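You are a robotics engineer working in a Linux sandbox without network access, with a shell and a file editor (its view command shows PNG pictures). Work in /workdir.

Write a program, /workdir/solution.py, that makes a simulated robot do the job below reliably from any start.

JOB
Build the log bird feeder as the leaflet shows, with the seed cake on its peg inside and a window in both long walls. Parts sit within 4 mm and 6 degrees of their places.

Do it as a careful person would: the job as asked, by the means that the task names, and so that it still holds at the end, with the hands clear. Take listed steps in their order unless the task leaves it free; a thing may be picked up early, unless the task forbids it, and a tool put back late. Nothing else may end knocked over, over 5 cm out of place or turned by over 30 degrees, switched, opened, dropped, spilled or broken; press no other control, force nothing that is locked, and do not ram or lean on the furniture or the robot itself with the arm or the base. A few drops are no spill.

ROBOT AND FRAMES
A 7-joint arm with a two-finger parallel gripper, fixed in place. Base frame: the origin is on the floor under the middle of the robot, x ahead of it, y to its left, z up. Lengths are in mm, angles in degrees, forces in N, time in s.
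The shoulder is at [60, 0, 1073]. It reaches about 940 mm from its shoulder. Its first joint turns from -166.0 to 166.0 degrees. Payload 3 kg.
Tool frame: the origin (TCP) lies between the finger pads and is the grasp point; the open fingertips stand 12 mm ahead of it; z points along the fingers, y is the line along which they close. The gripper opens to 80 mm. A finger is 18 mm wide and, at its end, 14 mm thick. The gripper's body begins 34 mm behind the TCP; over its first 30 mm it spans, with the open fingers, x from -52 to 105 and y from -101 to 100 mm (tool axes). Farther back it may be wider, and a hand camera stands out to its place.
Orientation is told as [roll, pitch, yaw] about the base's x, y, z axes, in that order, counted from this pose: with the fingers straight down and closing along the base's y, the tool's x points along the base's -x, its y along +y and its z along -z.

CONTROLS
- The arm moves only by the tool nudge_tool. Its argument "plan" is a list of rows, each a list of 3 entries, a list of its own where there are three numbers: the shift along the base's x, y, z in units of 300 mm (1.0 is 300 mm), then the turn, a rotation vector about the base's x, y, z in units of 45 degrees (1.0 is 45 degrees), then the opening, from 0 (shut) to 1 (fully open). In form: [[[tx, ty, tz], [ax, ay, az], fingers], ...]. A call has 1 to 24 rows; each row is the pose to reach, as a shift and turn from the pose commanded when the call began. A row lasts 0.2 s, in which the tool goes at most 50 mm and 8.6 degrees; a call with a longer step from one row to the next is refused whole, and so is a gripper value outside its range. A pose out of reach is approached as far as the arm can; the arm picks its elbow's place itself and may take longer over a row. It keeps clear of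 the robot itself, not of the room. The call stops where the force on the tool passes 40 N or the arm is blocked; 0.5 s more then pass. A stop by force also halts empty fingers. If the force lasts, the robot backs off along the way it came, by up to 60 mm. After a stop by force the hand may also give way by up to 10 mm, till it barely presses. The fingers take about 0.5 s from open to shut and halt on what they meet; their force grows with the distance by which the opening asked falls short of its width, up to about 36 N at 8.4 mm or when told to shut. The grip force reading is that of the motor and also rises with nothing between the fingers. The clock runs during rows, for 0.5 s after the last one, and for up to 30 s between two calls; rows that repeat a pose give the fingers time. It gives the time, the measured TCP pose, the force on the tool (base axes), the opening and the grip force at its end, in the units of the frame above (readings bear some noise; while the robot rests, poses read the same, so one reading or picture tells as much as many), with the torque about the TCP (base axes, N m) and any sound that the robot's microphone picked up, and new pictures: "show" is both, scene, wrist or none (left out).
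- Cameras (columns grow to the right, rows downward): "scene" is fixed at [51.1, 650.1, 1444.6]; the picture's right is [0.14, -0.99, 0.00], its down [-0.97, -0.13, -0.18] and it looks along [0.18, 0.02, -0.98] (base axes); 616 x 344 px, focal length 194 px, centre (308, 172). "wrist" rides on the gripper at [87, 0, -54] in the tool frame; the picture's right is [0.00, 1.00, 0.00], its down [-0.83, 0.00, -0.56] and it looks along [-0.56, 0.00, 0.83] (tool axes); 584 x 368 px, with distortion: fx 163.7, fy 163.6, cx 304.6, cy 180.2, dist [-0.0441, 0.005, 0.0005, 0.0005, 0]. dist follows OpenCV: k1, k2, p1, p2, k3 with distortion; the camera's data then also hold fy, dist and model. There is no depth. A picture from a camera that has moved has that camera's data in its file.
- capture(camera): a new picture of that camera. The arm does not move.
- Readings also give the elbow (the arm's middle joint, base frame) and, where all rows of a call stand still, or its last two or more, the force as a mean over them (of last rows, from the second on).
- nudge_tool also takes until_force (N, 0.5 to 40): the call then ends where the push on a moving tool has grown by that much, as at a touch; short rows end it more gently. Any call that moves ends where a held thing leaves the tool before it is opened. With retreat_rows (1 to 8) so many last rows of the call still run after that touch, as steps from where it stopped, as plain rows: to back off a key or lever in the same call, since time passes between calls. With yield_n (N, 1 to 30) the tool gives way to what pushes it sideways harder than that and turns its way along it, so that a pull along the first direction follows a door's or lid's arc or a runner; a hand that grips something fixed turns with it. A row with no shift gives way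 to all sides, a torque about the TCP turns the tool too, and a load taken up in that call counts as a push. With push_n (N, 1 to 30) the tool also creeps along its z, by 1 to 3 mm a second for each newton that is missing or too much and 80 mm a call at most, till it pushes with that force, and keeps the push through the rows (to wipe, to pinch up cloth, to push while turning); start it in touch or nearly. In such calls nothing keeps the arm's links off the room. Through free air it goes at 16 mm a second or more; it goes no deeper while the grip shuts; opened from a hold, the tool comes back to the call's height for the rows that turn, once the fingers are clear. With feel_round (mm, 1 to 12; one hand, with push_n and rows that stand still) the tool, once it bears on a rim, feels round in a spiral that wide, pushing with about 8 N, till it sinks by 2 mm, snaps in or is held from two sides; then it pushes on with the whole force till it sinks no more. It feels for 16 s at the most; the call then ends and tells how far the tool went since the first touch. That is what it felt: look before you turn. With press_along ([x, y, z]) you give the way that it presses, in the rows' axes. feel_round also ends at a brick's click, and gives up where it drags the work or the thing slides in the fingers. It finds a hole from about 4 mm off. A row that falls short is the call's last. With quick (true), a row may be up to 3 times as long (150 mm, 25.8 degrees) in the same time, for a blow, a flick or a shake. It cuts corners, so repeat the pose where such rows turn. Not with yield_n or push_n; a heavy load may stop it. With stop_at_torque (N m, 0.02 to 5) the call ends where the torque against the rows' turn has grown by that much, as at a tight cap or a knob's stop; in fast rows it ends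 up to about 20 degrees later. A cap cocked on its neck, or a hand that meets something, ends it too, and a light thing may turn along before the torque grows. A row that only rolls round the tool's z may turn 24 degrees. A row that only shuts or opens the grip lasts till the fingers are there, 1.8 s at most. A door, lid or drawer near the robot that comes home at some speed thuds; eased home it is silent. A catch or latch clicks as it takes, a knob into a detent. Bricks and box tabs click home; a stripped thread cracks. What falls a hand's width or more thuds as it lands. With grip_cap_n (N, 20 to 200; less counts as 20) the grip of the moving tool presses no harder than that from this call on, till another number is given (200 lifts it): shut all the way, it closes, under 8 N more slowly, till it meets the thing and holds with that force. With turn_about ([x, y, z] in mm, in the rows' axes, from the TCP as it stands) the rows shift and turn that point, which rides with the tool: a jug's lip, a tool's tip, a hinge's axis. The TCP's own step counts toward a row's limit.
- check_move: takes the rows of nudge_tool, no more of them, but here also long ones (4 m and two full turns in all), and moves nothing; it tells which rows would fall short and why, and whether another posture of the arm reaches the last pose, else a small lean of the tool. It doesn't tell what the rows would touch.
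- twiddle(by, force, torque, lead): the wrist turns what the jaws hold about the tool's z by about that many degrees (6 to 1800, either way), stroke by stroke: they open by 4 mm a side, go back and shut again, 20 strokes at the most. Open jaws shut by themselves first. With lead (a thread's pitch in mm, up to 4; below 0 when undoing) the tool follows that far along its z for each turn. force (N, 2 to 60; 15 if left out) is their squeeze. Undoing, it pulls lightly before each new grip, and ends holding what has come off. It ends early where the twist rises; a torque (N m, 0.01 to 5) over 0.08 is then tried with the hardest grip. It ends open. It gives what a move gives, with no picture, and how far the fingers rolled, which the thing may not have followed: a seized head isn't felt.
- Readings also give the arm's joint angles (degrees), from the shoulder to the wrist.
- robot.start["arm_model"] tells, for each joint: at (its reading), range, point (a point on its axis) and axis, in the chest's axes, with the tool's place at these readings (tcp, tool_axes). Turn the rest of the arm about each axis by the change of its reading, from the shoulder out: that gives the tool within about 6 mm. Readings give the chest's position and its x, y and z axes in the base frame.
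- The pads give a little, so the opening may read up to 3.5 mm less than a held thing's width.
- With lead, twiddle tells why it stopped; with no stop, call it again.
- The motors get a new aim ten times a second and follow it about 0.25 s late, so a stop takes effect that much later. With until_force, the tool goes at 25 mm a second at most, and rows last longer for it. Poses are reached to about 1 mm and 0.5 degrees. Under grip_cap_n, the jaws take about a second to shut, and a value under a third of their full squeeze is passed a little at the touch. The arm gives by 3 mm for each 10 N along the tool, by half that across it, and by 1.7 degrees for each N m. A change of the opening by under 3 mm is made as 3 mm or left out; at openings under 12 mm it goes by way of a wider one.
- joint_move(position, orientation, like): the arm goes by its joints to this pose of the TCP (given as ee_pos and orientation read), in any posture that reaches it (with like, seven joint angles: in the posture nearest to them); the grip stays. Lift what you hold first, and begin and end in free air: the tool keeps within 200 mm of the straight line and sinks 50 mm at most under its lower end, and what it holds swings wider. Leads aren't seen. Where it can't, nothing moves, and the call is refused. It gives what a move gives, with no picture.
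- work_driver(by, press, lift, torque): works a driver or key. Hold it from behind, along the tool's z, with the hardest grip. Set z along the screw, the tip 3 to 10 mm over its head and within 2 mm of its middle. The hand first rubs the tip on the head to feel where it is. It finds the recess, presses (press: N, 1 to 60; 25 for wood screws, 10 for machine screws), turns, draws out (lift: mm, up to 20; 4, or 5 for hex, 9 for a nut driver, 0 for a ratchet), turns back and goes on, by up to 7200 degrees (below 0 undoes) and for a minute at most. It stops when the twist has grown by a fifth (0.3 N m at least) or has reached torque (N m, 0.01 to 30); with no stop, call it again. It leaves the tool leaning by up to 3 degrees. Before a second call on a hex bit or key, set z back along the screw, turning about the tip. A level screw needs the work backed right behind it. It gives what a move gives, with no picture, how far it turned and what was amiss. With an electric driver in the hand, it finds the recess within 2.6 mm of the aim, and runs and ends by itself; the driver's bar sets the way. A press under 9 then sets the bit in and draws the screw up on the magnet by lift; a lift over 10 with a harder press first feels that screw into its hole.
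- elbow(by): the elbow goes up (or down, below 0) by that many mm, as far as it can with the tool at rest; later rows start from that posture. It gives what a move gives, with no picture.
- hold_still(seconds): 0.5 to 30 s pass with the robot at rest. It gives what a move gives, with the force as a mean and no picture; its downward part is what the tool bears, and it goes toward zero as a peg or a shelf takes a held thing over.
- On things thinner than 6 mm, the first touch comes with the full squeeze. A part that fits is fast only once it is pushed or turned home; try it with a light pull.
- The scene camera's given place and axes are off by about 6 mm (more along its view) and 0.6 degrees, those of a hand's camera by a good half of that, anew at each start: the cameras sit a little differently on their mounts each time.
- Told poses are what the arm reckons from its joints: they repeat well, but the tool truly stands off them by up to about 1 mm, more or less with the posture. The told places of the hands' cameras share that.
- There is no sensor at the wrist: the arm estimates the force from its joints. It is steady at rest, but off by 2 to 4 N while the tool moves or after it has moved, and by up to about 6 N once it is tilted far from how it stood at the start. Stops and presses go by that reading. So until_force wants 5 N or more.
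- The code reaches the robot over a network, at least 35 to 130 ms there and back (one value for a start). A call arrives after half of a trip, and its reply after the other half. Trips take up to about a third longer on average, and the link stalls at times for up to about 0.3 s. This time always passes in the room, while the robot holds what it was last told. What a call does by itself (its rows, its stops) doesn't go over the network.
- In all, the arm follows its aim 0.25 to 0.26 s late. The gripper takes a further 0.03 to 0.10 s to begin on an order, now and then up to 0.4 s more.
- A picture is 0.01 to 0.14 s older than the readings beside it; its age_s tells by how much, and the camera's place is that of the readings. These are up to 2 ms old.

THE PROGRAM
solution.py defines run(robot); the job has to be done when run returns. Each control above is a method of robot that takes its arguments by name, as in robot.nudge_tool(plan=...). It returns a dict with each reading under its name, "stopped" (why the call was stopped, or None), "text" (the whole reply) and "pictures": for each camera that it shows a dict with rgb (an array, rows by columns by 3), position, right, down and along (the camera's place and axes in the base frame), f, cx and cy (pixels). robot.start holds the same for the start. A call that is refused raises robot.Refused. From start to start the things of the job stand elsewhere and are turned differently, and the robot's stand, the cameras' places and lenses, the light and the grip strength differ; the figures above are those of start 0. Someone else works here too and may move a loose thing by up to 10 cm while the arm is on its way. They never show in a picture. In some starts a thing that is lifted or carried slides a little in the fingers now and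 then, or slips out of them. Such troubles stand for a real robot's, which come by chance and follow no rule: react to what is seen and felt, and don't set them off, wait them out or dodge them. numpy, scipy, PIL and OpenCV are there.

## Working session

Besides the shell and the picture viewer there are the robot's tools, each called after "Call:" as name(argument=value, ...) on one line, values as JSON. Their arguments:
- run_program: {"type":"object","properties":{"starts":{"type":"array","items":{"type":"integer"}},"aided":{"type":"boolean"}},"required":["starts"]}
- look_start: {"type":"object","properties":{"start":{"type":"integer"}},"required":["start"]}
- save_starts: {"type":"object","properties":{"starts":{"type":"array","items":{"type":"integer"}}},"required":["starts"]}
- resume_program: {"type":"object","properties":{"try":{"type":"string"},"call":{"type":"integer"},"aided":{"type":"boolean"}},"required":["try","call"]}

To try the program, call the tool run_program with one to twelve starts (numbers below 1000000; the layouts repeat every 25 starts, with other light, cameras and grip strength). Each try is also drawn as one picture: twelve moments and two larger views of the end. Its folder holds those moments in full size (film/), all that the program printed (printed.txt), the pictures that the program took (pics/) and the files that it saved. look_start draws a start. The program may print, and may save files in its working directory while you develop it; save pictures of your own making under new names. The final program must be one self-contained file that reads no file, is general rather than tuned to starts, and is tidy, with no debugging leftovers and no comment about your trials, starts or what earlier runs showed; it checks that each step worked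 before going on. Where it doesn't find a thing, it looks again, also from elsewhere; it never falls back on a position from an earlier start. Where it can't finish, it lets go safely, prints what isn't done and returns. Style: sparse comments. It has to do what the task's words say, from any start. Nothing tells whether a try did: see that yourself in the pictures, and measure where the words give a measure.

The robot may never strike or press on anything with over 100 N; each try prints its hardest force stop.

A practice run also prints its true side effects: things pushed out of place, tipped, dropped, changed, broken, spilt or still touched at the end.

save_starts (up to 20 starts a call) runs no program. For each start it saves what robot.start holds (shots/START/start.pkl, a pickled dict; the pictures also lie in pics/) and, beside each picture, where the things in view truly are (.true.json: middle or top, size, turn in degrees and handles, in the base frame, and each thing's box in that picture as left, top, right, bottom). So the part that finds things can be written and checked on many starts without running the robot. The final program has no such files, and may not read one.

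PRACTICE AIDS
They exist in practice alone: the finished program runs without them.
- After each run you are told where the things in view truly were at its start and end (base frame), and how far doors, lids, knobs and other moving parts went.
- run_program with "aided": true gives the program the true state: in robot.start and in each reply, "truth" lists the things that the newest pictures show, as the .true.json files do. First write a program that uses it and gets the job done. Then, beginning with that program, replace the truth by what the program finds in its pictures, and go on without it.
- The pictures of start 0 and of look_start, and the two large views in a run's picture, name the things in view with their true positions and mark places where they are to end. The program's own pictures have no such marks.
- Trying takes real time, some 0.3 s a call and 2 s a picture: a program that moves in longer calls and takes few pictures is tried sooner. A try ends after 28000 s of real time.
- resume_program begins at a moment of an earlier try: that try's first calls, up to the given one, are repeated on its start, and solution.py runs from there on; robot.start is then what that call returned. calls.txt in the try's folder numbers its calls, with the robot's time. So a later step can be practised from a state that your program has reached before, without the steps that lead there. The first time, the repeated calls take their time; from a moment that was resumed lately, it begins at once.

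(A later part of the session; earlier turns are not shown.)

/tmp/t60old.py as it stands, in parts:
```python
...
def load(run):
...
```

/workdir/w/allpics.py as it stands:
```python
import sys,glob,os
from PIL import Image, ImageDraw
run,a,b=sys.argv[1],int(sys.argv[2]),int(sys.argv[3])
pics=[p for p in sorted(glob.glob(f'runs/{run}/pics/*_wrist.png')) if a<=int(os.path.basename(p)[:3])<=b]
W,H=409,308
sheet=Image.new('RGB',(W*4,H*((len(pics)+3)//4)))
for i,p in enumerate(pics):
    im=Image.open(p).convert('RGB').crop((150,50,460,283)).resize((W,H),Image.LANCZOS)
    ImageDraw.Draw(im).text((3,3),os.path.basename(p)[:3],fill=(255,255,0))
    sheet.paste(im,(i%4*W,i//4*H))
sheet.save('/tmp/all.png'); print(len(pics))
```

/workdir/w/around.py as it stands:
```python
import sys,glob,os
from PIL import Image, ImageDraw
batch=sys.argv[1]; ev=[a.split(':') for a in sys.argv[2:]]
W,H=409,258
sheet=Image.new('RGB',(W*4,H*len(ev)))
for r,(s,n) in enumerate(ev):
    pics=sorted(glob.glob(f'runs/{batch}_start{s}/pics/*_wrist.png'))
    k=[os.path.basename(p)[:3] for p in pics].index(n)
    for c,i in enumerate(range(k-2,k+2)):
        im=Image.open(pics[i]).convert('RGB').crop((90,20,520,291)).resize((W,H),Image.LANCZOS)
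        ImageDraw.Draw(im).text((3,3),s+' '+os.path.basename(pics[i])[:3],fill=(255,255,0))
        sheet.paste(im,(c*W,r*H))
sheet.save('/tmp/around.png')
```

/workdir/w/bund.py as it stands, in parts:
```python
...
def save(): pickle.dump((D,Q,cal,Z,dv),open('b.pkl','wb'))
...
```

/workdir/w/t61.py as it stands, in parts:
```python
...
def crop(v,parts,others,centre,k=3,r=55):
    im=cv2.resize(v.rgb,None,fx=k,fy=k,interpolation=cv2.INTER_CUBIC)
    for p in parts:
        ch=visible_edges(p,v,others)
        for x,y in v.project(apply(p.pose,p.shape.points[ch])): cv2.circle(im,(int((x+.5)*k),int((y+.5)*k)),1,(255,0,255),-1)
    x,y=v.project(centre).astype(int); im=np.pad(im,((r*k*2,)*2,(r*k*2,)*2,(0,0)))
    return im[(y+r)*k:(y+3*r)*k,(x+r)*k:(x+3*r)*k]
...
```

View /tmp/walls.png

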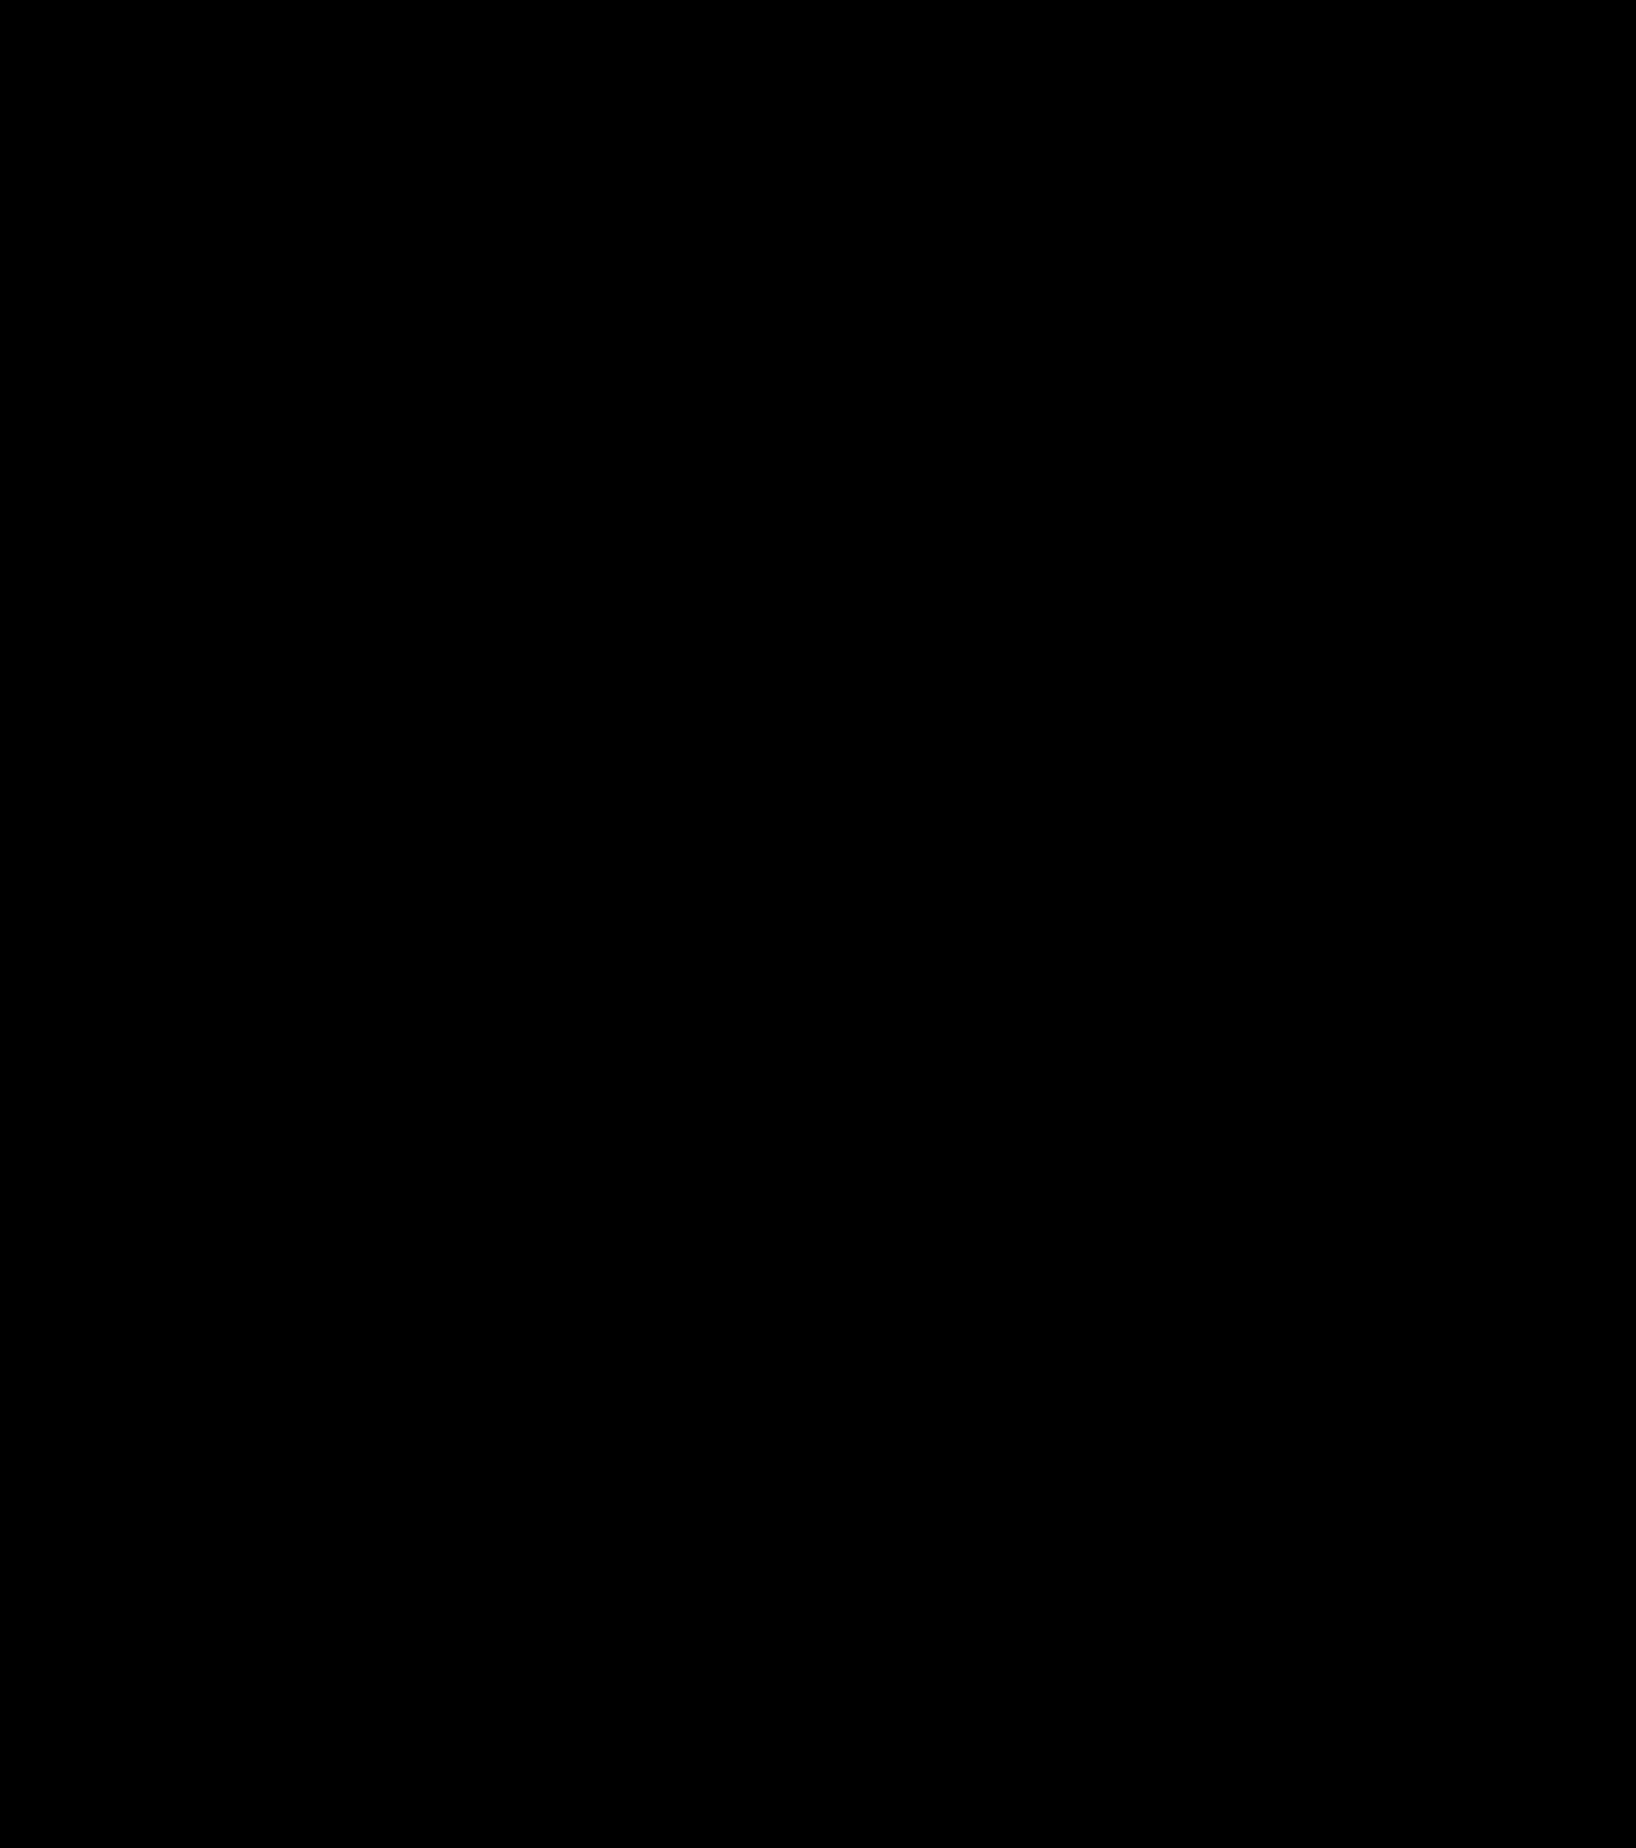

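View /tmp/around.png

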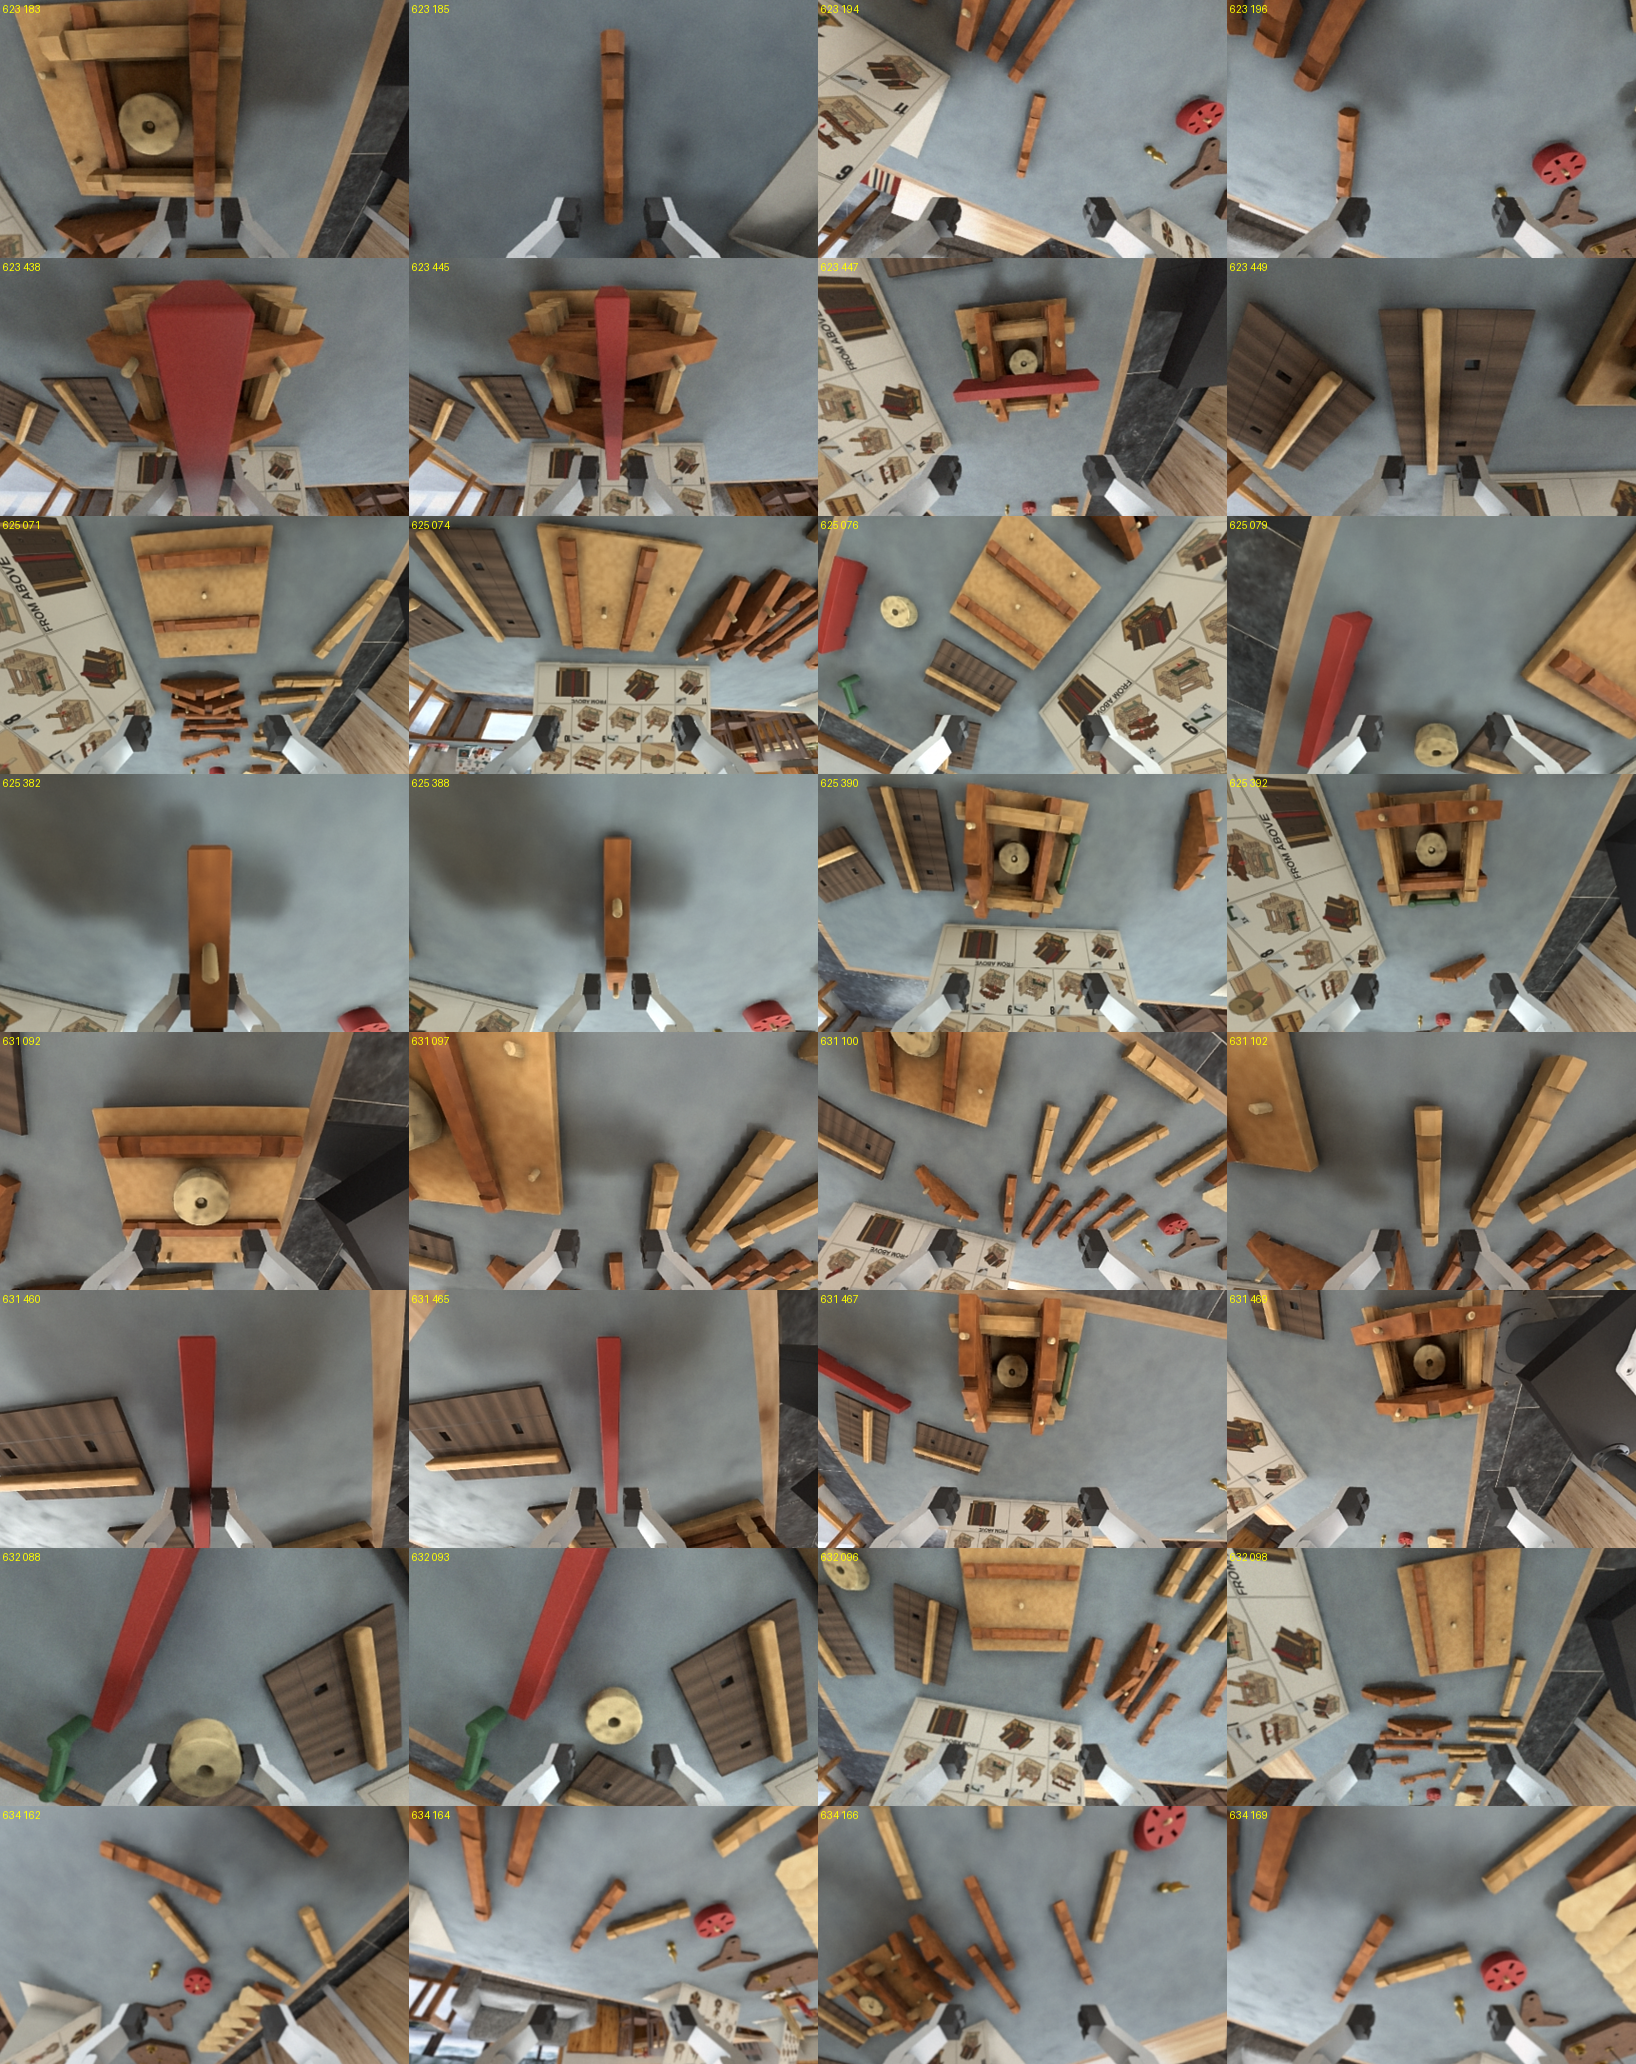

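```bash
cd /workdir; python3 - <<'E'
import glob,os,json,numpy as np,cv2
from PIL import Image, ImageDraw
F={623:(503,113),624:(481,354),625:(418,494),626:(614,-76),627:(393,401),628:(519,124),629:(345,493),630:(359,482),631:(326,315),632:(366,435),633:(440,298),634:(504,465)}
W,H=409,308
sheet=Image.new('RGB',(W*4,H*3))
for r,(s,c) in enumerate(F.items()):
    last=None
    for f in sorted(glob.glob(f'runs/072_start{s}/pics/*_wrist.json')):
        if int(os.path.basename(f)[:3])<200: continue
        p=np.array(json.load(open(f))['position']); f=f[:-4]+'png'
        im=np.array(Image.open(f).convert('RGB')).astype(float)[190:250,290:320]
        if ((im[...,1]>1.2*im[...,0])&(im[...,1]>1.15*im[...,2])).mean()>0.25: break
        if np.hypot(*(p[:2]-c))<135 and p[2]<960: last=f
    im=Image.open(last).convert('RGB').crop((150,50,460,283)).resize((W,H),Image.LANCZOS)
    ImageDraw.Draw(im).text((3,3),f'{s} '+os.path.basename(last)[:3],fill=(255,255,0))
    sheet.paste(im,(r%4*W,r//4*H))
sheet.save('/tmp/walls.png')
E
python3 w/allpics.py 072_start631 405 470; sed -n 395,425p runs/072_start631/calls.txt | tr '\n' ';'
```

```text
17
395 614.3 s nudge_tool;396 614.3 s capture;397 615.8 s nudge_tool;398 615.9 s capture;399 617.0 s nudge_tool;400 617.9 s nudge_tool;401 619.7 s nudge_tool;402 620.4 s nudge_tool;403 621.5 s nudge_tool;404 623.1 s nudge_tool;405 623.1 s capture;406 627.4 s nudge_tool;407 627.4 s capture;408 628.2 s nudge_tool;409 630.5 s nudge_tool;410 631.9 s nudge_tool;411 633.0 s nudge_tool;412 634.4 s nudge_tool;413 637.5 s nudge_tool;414 637.6 s capture;415 639.4 s nudge_tool;416 639.4 s capture;417 639.6 s capture;418 643.1 s nudge_tool;419 643.1 s capture;420 644.4 s nudge_tool;421 645.6 s nudge_tool;422 646.9 s nudge_tool;423 648.5 s nudge_tool;424 648.5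 s capture;425 651.5 s nudge_tool;
```

View /tmp/walls.png

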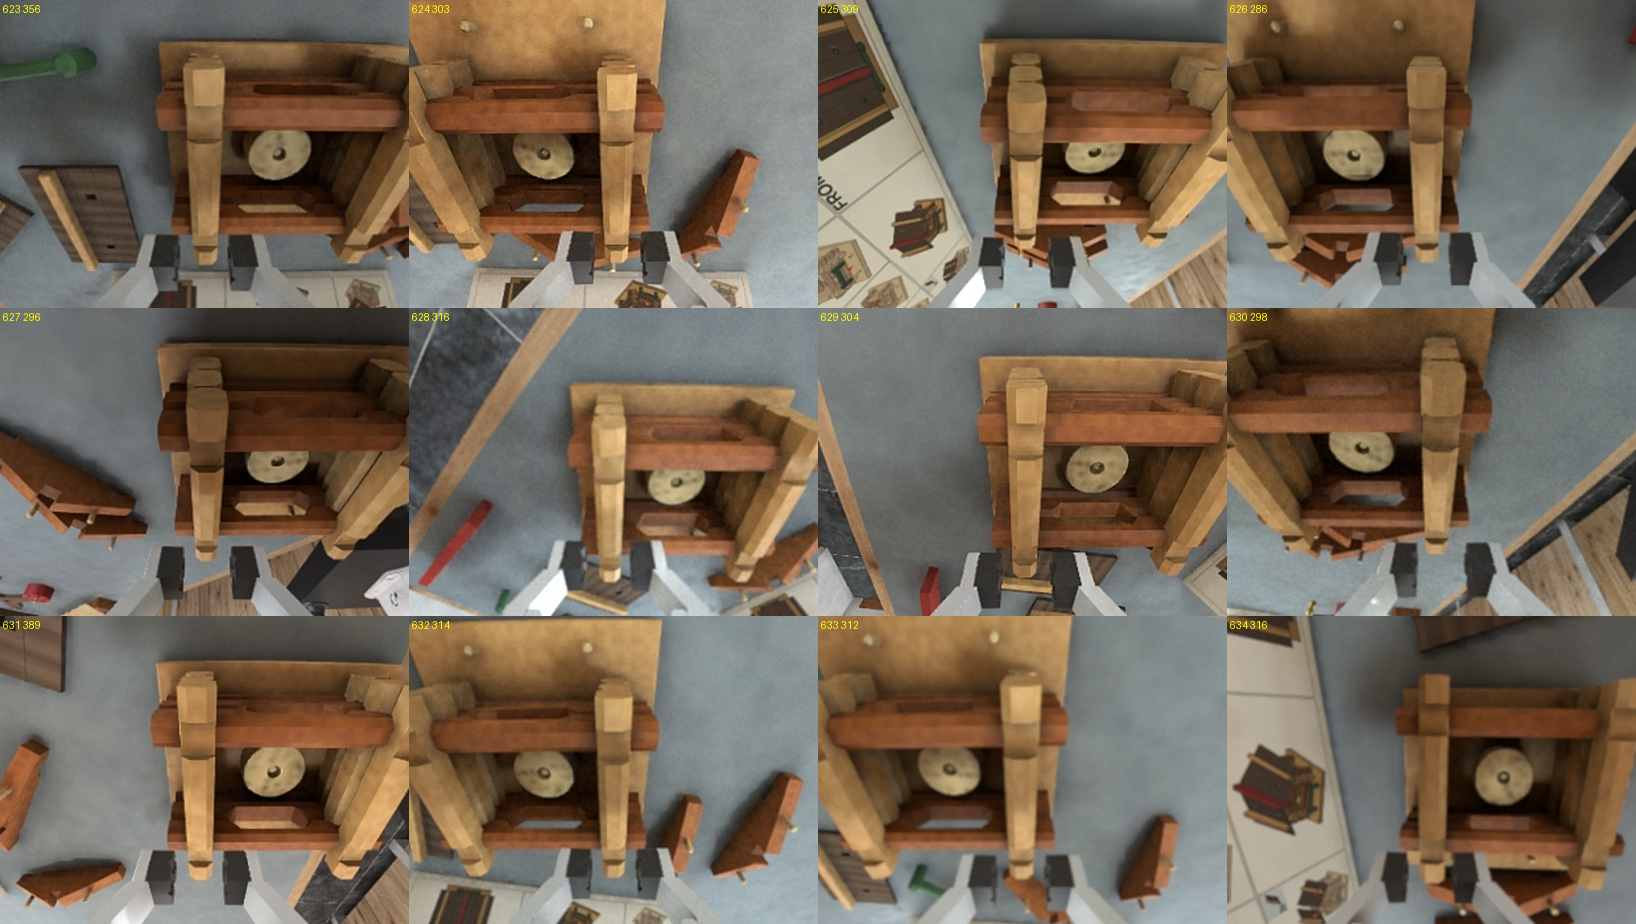

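View /tmp/all.png

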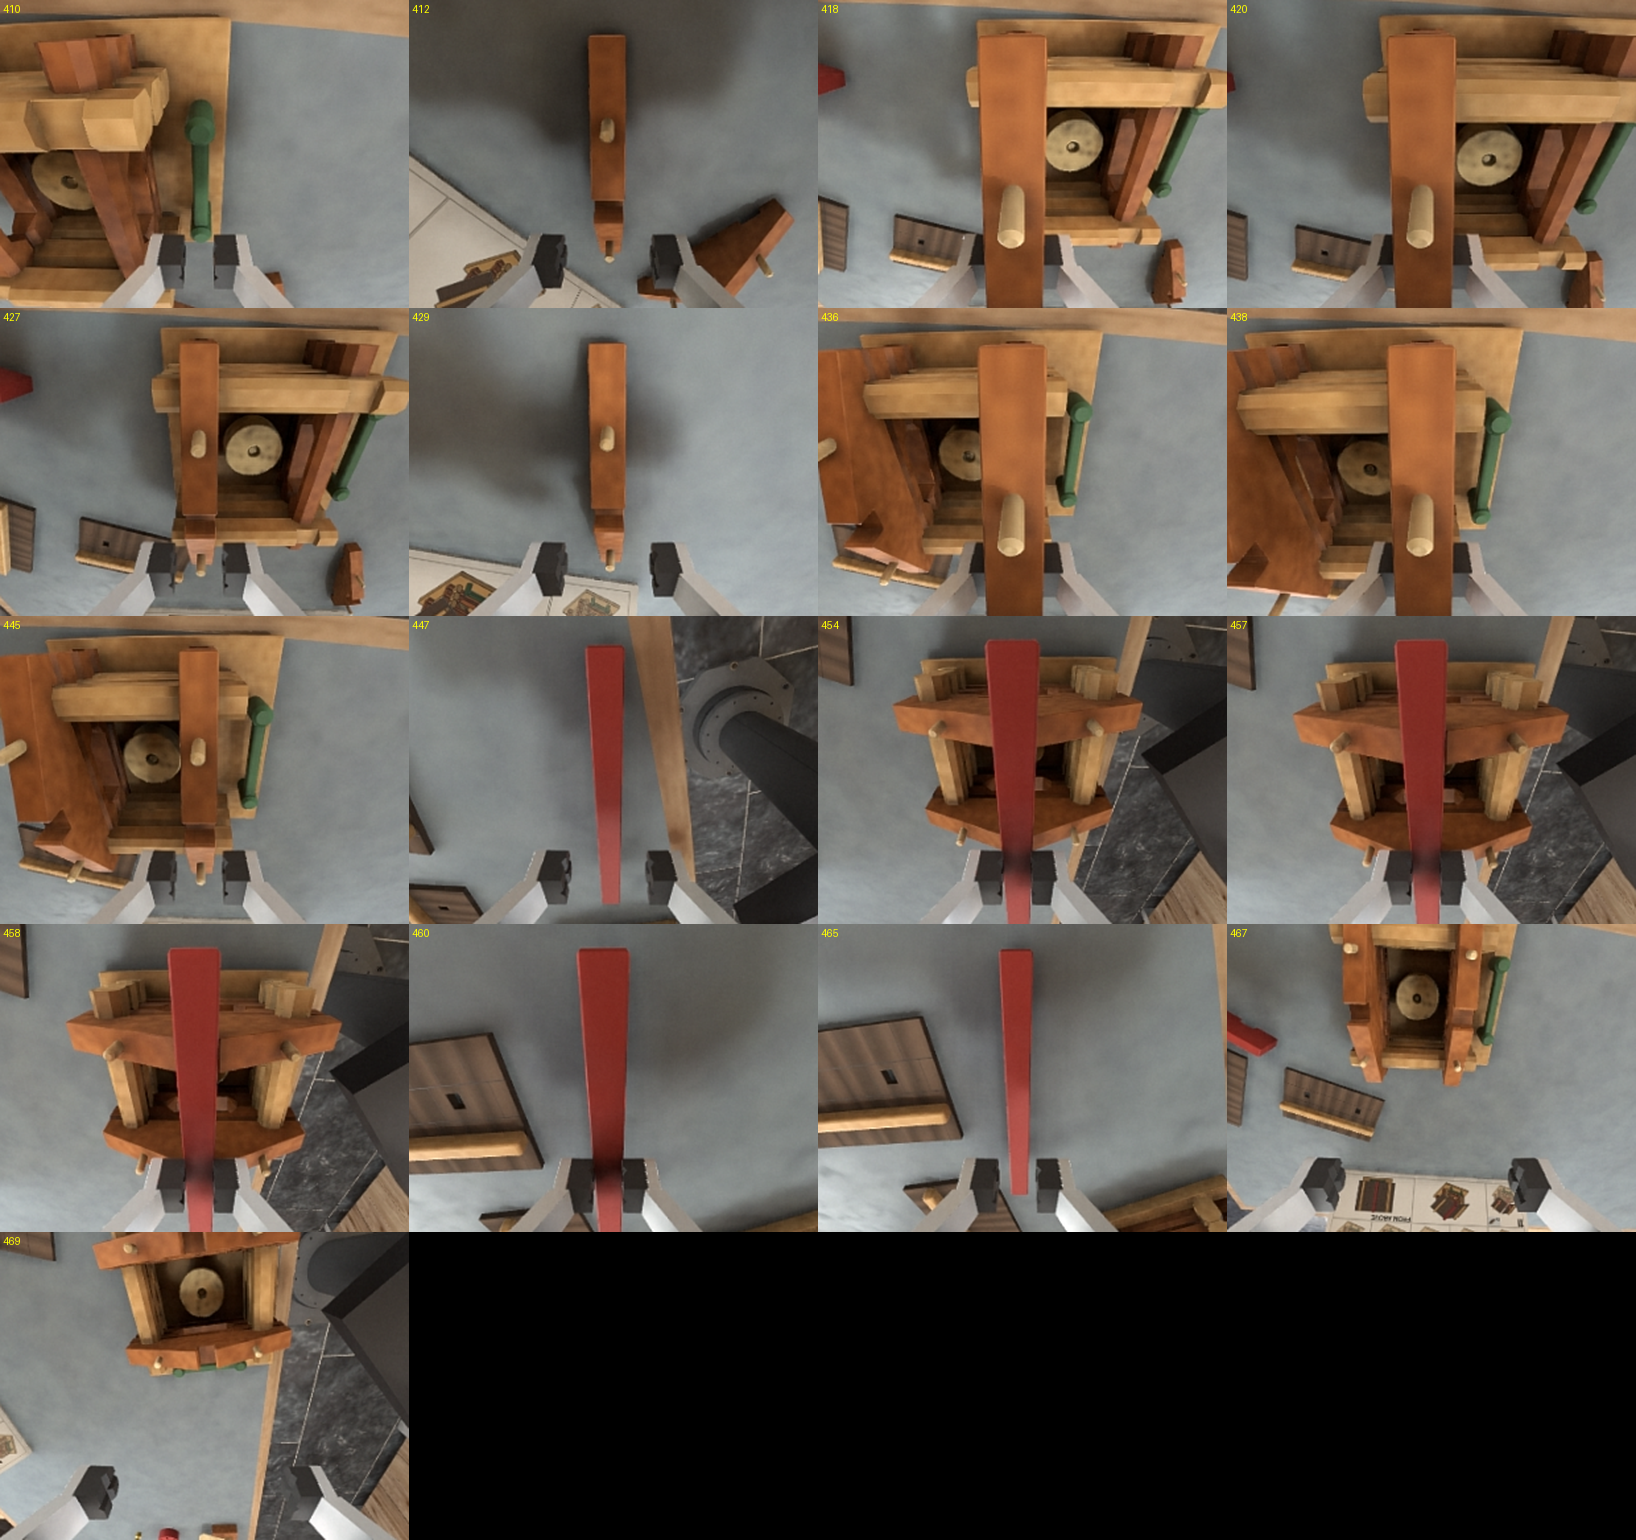

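```bash
cd /workdir; python3 w/allpics.py 072_start631 76 150; cp /tmp/all.png /tmp/a1.png; python3 w/allpics.py 072_start631 262 372; cp /tmp/all.png /tmp/a2.png; python3 - <<'E'
from PIL import Image
for n in ('a1','a2'):
    im=Image.open(f'/tmp/{n}.png'); im.resize((im.width*3//4,im.height*3//4),Image.LANCZOS).save(f'/tmp/{n}.png')
E
sed -n '60,135p' runs/072_start631/calls.txt | sed 's/nudge_tool/n/;s/capture/C/' | tr '\n' ';'
```

```text
15
23
60 126.5 s C;61 127.2 s n;62 129.6 s n;63 130.9 s n;64 132.5 s n;65 133.6 s n;66 134.8 s n;67 139.9 s n;68 140.0 s C;69 141.4 s n;70 141.4 s C;71 142.2 s n;72 143.2 s n;73 146.3 s n;74 147.1 s n;75 148.4 s n;76 150.0 s n;77 150.0 s C;78 151.8 s n;79 153.5 s joint_move;80 157.2 s n;81 157.2 s C;82 158.3 s n;83 159.5 s n;84 159.5 s C;85 162.3 s n;86 162.4 s C;87 163.1 s n;88 165.5 s n;89 166.8 s n;90 168.0 s n;91 171.7 s n;92 171.8 s C;93 173.3 s n;94 173.4 s C;95 174.2 s n;96 175.2 s n;97 177.0 s n;98 177.8 s n;99 179.1 s n;100 180.7 s n;101 180.7 s C;102 185.2 s n;103 185.3 s C;104 186.0 s n;105 188.4 s n;106 189.7 s n;107 190.9 s n;108 192.0 s n;109 192.7 s n;110 194.3 s n;111 194.3 s C;112 197.6 s n;113 197.6 s C;114 198.4 s n;115 200.7 s n;116 202.1 s n;117 203.2 s n;118 205.2 s n;119 207.8 s n;120 207.8 s C;121 209.3 s n;122 209.4 s C;123 210.2 s n;124 211.2 s n;125 213.1 s n;126 213.9 s n;127 215.2 s n;128 216.8 s n;129 216.8 s C;130 218.7 s n;131 220.3 s joint_move;132 224.1 s n;133 224.1 s C;134 224.9 s n;135 227.3 s n;
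```

View /tmp/a1.png

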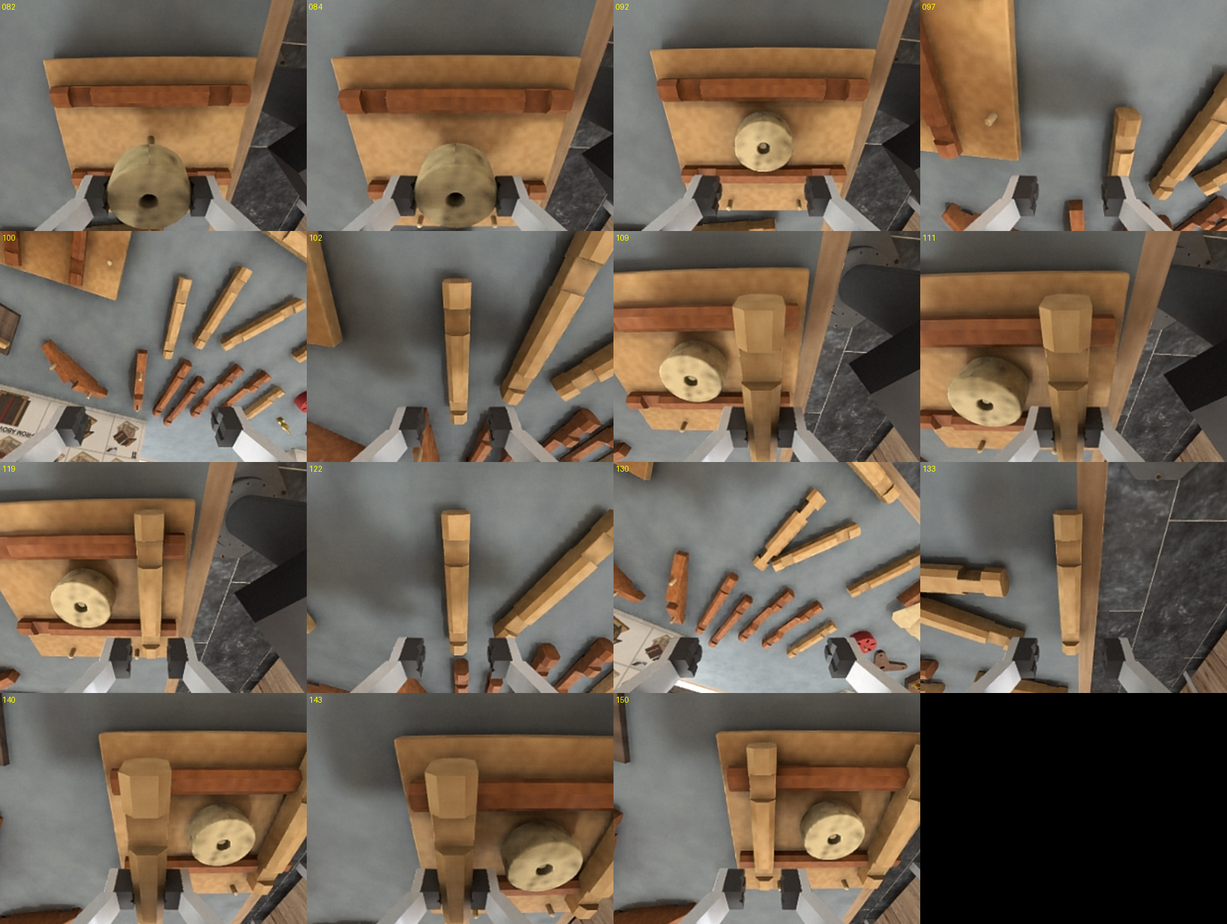

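View /tmp/a2.png

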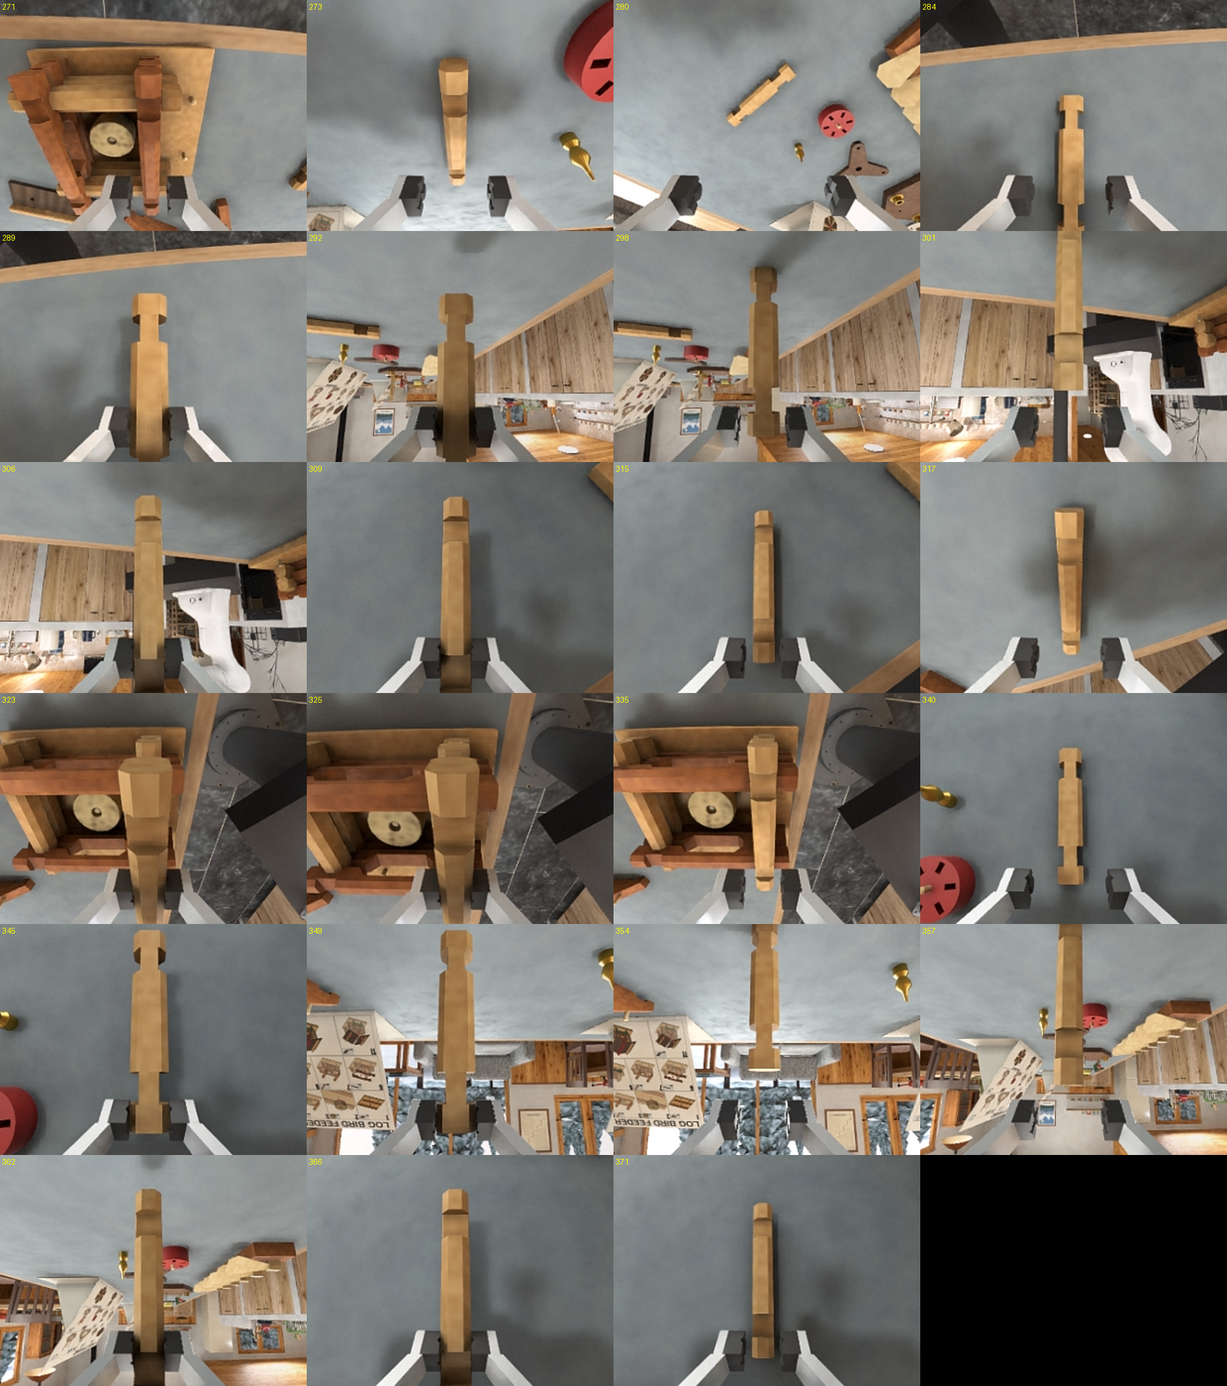

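```bash
cd /workdir; python3 - <<'E'
import numpy as np
D={
623:((518,113,89),"w460,114,780,90 s503,56,768,-1 g548,113,842,90 r503,51,854,-90 g459,114,842,89 r504,175,854,89 b503,113,866,180"),
624:((470,344,-45),"w449,324,780,136 s439,395,817,46 w450,323,805,136 g451,323,842,-44 r526,311,854,-44 g512,386,842,136 r437,397,854,136 b481,354,866,46 p419,292,773,-44"),
625:((406,504,-131),"g451,465,842,-131 r459,541,854,49 g385,523,842,49 r377,448,854,-131 b418,494,866,-41 p351,553,773,-131"),
626:((616,-91,10),"s556,-86,768,100 w621,-120,780,-170 w606,-34,780,10 g607,-33,842,10 r675,-66,854,9 g621,-120,842,10 r553,-87,854,-170 b614,-76,866,-81 p628,-163,773,10"),
627:((377,401,-91),"g348,401,842,89 r391,339,854,-91 g436,400,842,89 r392,463,854,89 b393,401,866,179"),
628:((533,123,89),"s518,66,768,0 w474,124,780,90 s518,66,793,0 s518,182,768,0 s518,65,817,0 g562,123,842,89 r518,61,854,-91 g474,124,842,-91 r519,185,854,89 b519,124,866,-1"),
629:((360,495,100),"g301,485,842,-79 r333,554,854,101 g388,501,842,101 r356,432,854,-80 b345,493,866,-169 p431,508,773,101"),
630:((373,475,63),"g399,462,842,63 r388,537,854,63 g321,502,842,63 r332,427,854,-117 b359,482,866,-27"),
631:((316,326,-132),"w294,346,780,48 g359,286,842,49 r367,361,854,49 g293,344,842,48 r285,269,854,-131 b326,315,866,-42 p262,374,773,-132"),
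632:((357,422,-36),"g341,399,842,145 r315,471,854,145 g392,471,842,145 r416,399,854,-35 b366,435,866,-125"),
633:((430,287,-43),"g411,265,842,138 r487,256,854,-42 g470,331,842,138 r395,339,854,138 b440,298,866,-132"),
634:((494,475,-137),"s546,505,817,133 s547,505,793,133 w475,497,780,-137 s463,425,793,133 s463,425,768,133 s547,505,768,133 g534,433,842,43 r460,422,854,-137 g474,497,842,43 r550,507,854,43 b504,465,866,-47 p444,529,773,-137")}
N={'w':[(0,44),(0,-44)],'g':[(0,44),(0,-44)],'s':[(58,0),(-58,0)],'r':[(62,0),(-62,0)],'b':[(0,0)],'p':[(0,-88)]}
for s,((x,y,a),t) in D.items():
    c,n=np.cos(np.radians(a)),np.sin(np.radians(a)); e=[];w=[]
    for it in t.split():
        v=list(map(float,it[1:].split(','))); d=np.array(v[:2])-(x,y); l=np.array([c*d[0]+n*d[1],-n*d[0]+c*d[1]-15])
        e.append(min(np.hypot(*(l-q)) for q in N[it[0]])); w.append(abs((v[3]-a+45)%90-45))
    print(s,'%.1f mm'%max(e),max(w),'deg')
E
python3 w/around.py 072 623:338 623:426 624:082 625:082 627:078 629:208 631:521 633:399 634:159; cmp solution.py runs/072_start623/solution.py && echo final-is-tested
```

```text
623 1.2 mm 1.0 deg
624 1.6 mm 1.0 deg
625 1.1 mm 0.0 deg
626 1.2 mm 1.0 deg
627 1.1 mm 0.0 deg
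628 1.3 mm 1.0 deg
629 1.6 mm 1.0 deg
630 0.7 mm 0.0 deg
631 2.0 mm 1.0 deg
632 1.3 mm 1.0 deg
633 1.5 mm 1.0 deg
634 1.6 mm 0.0 deg
final-is-tested
```

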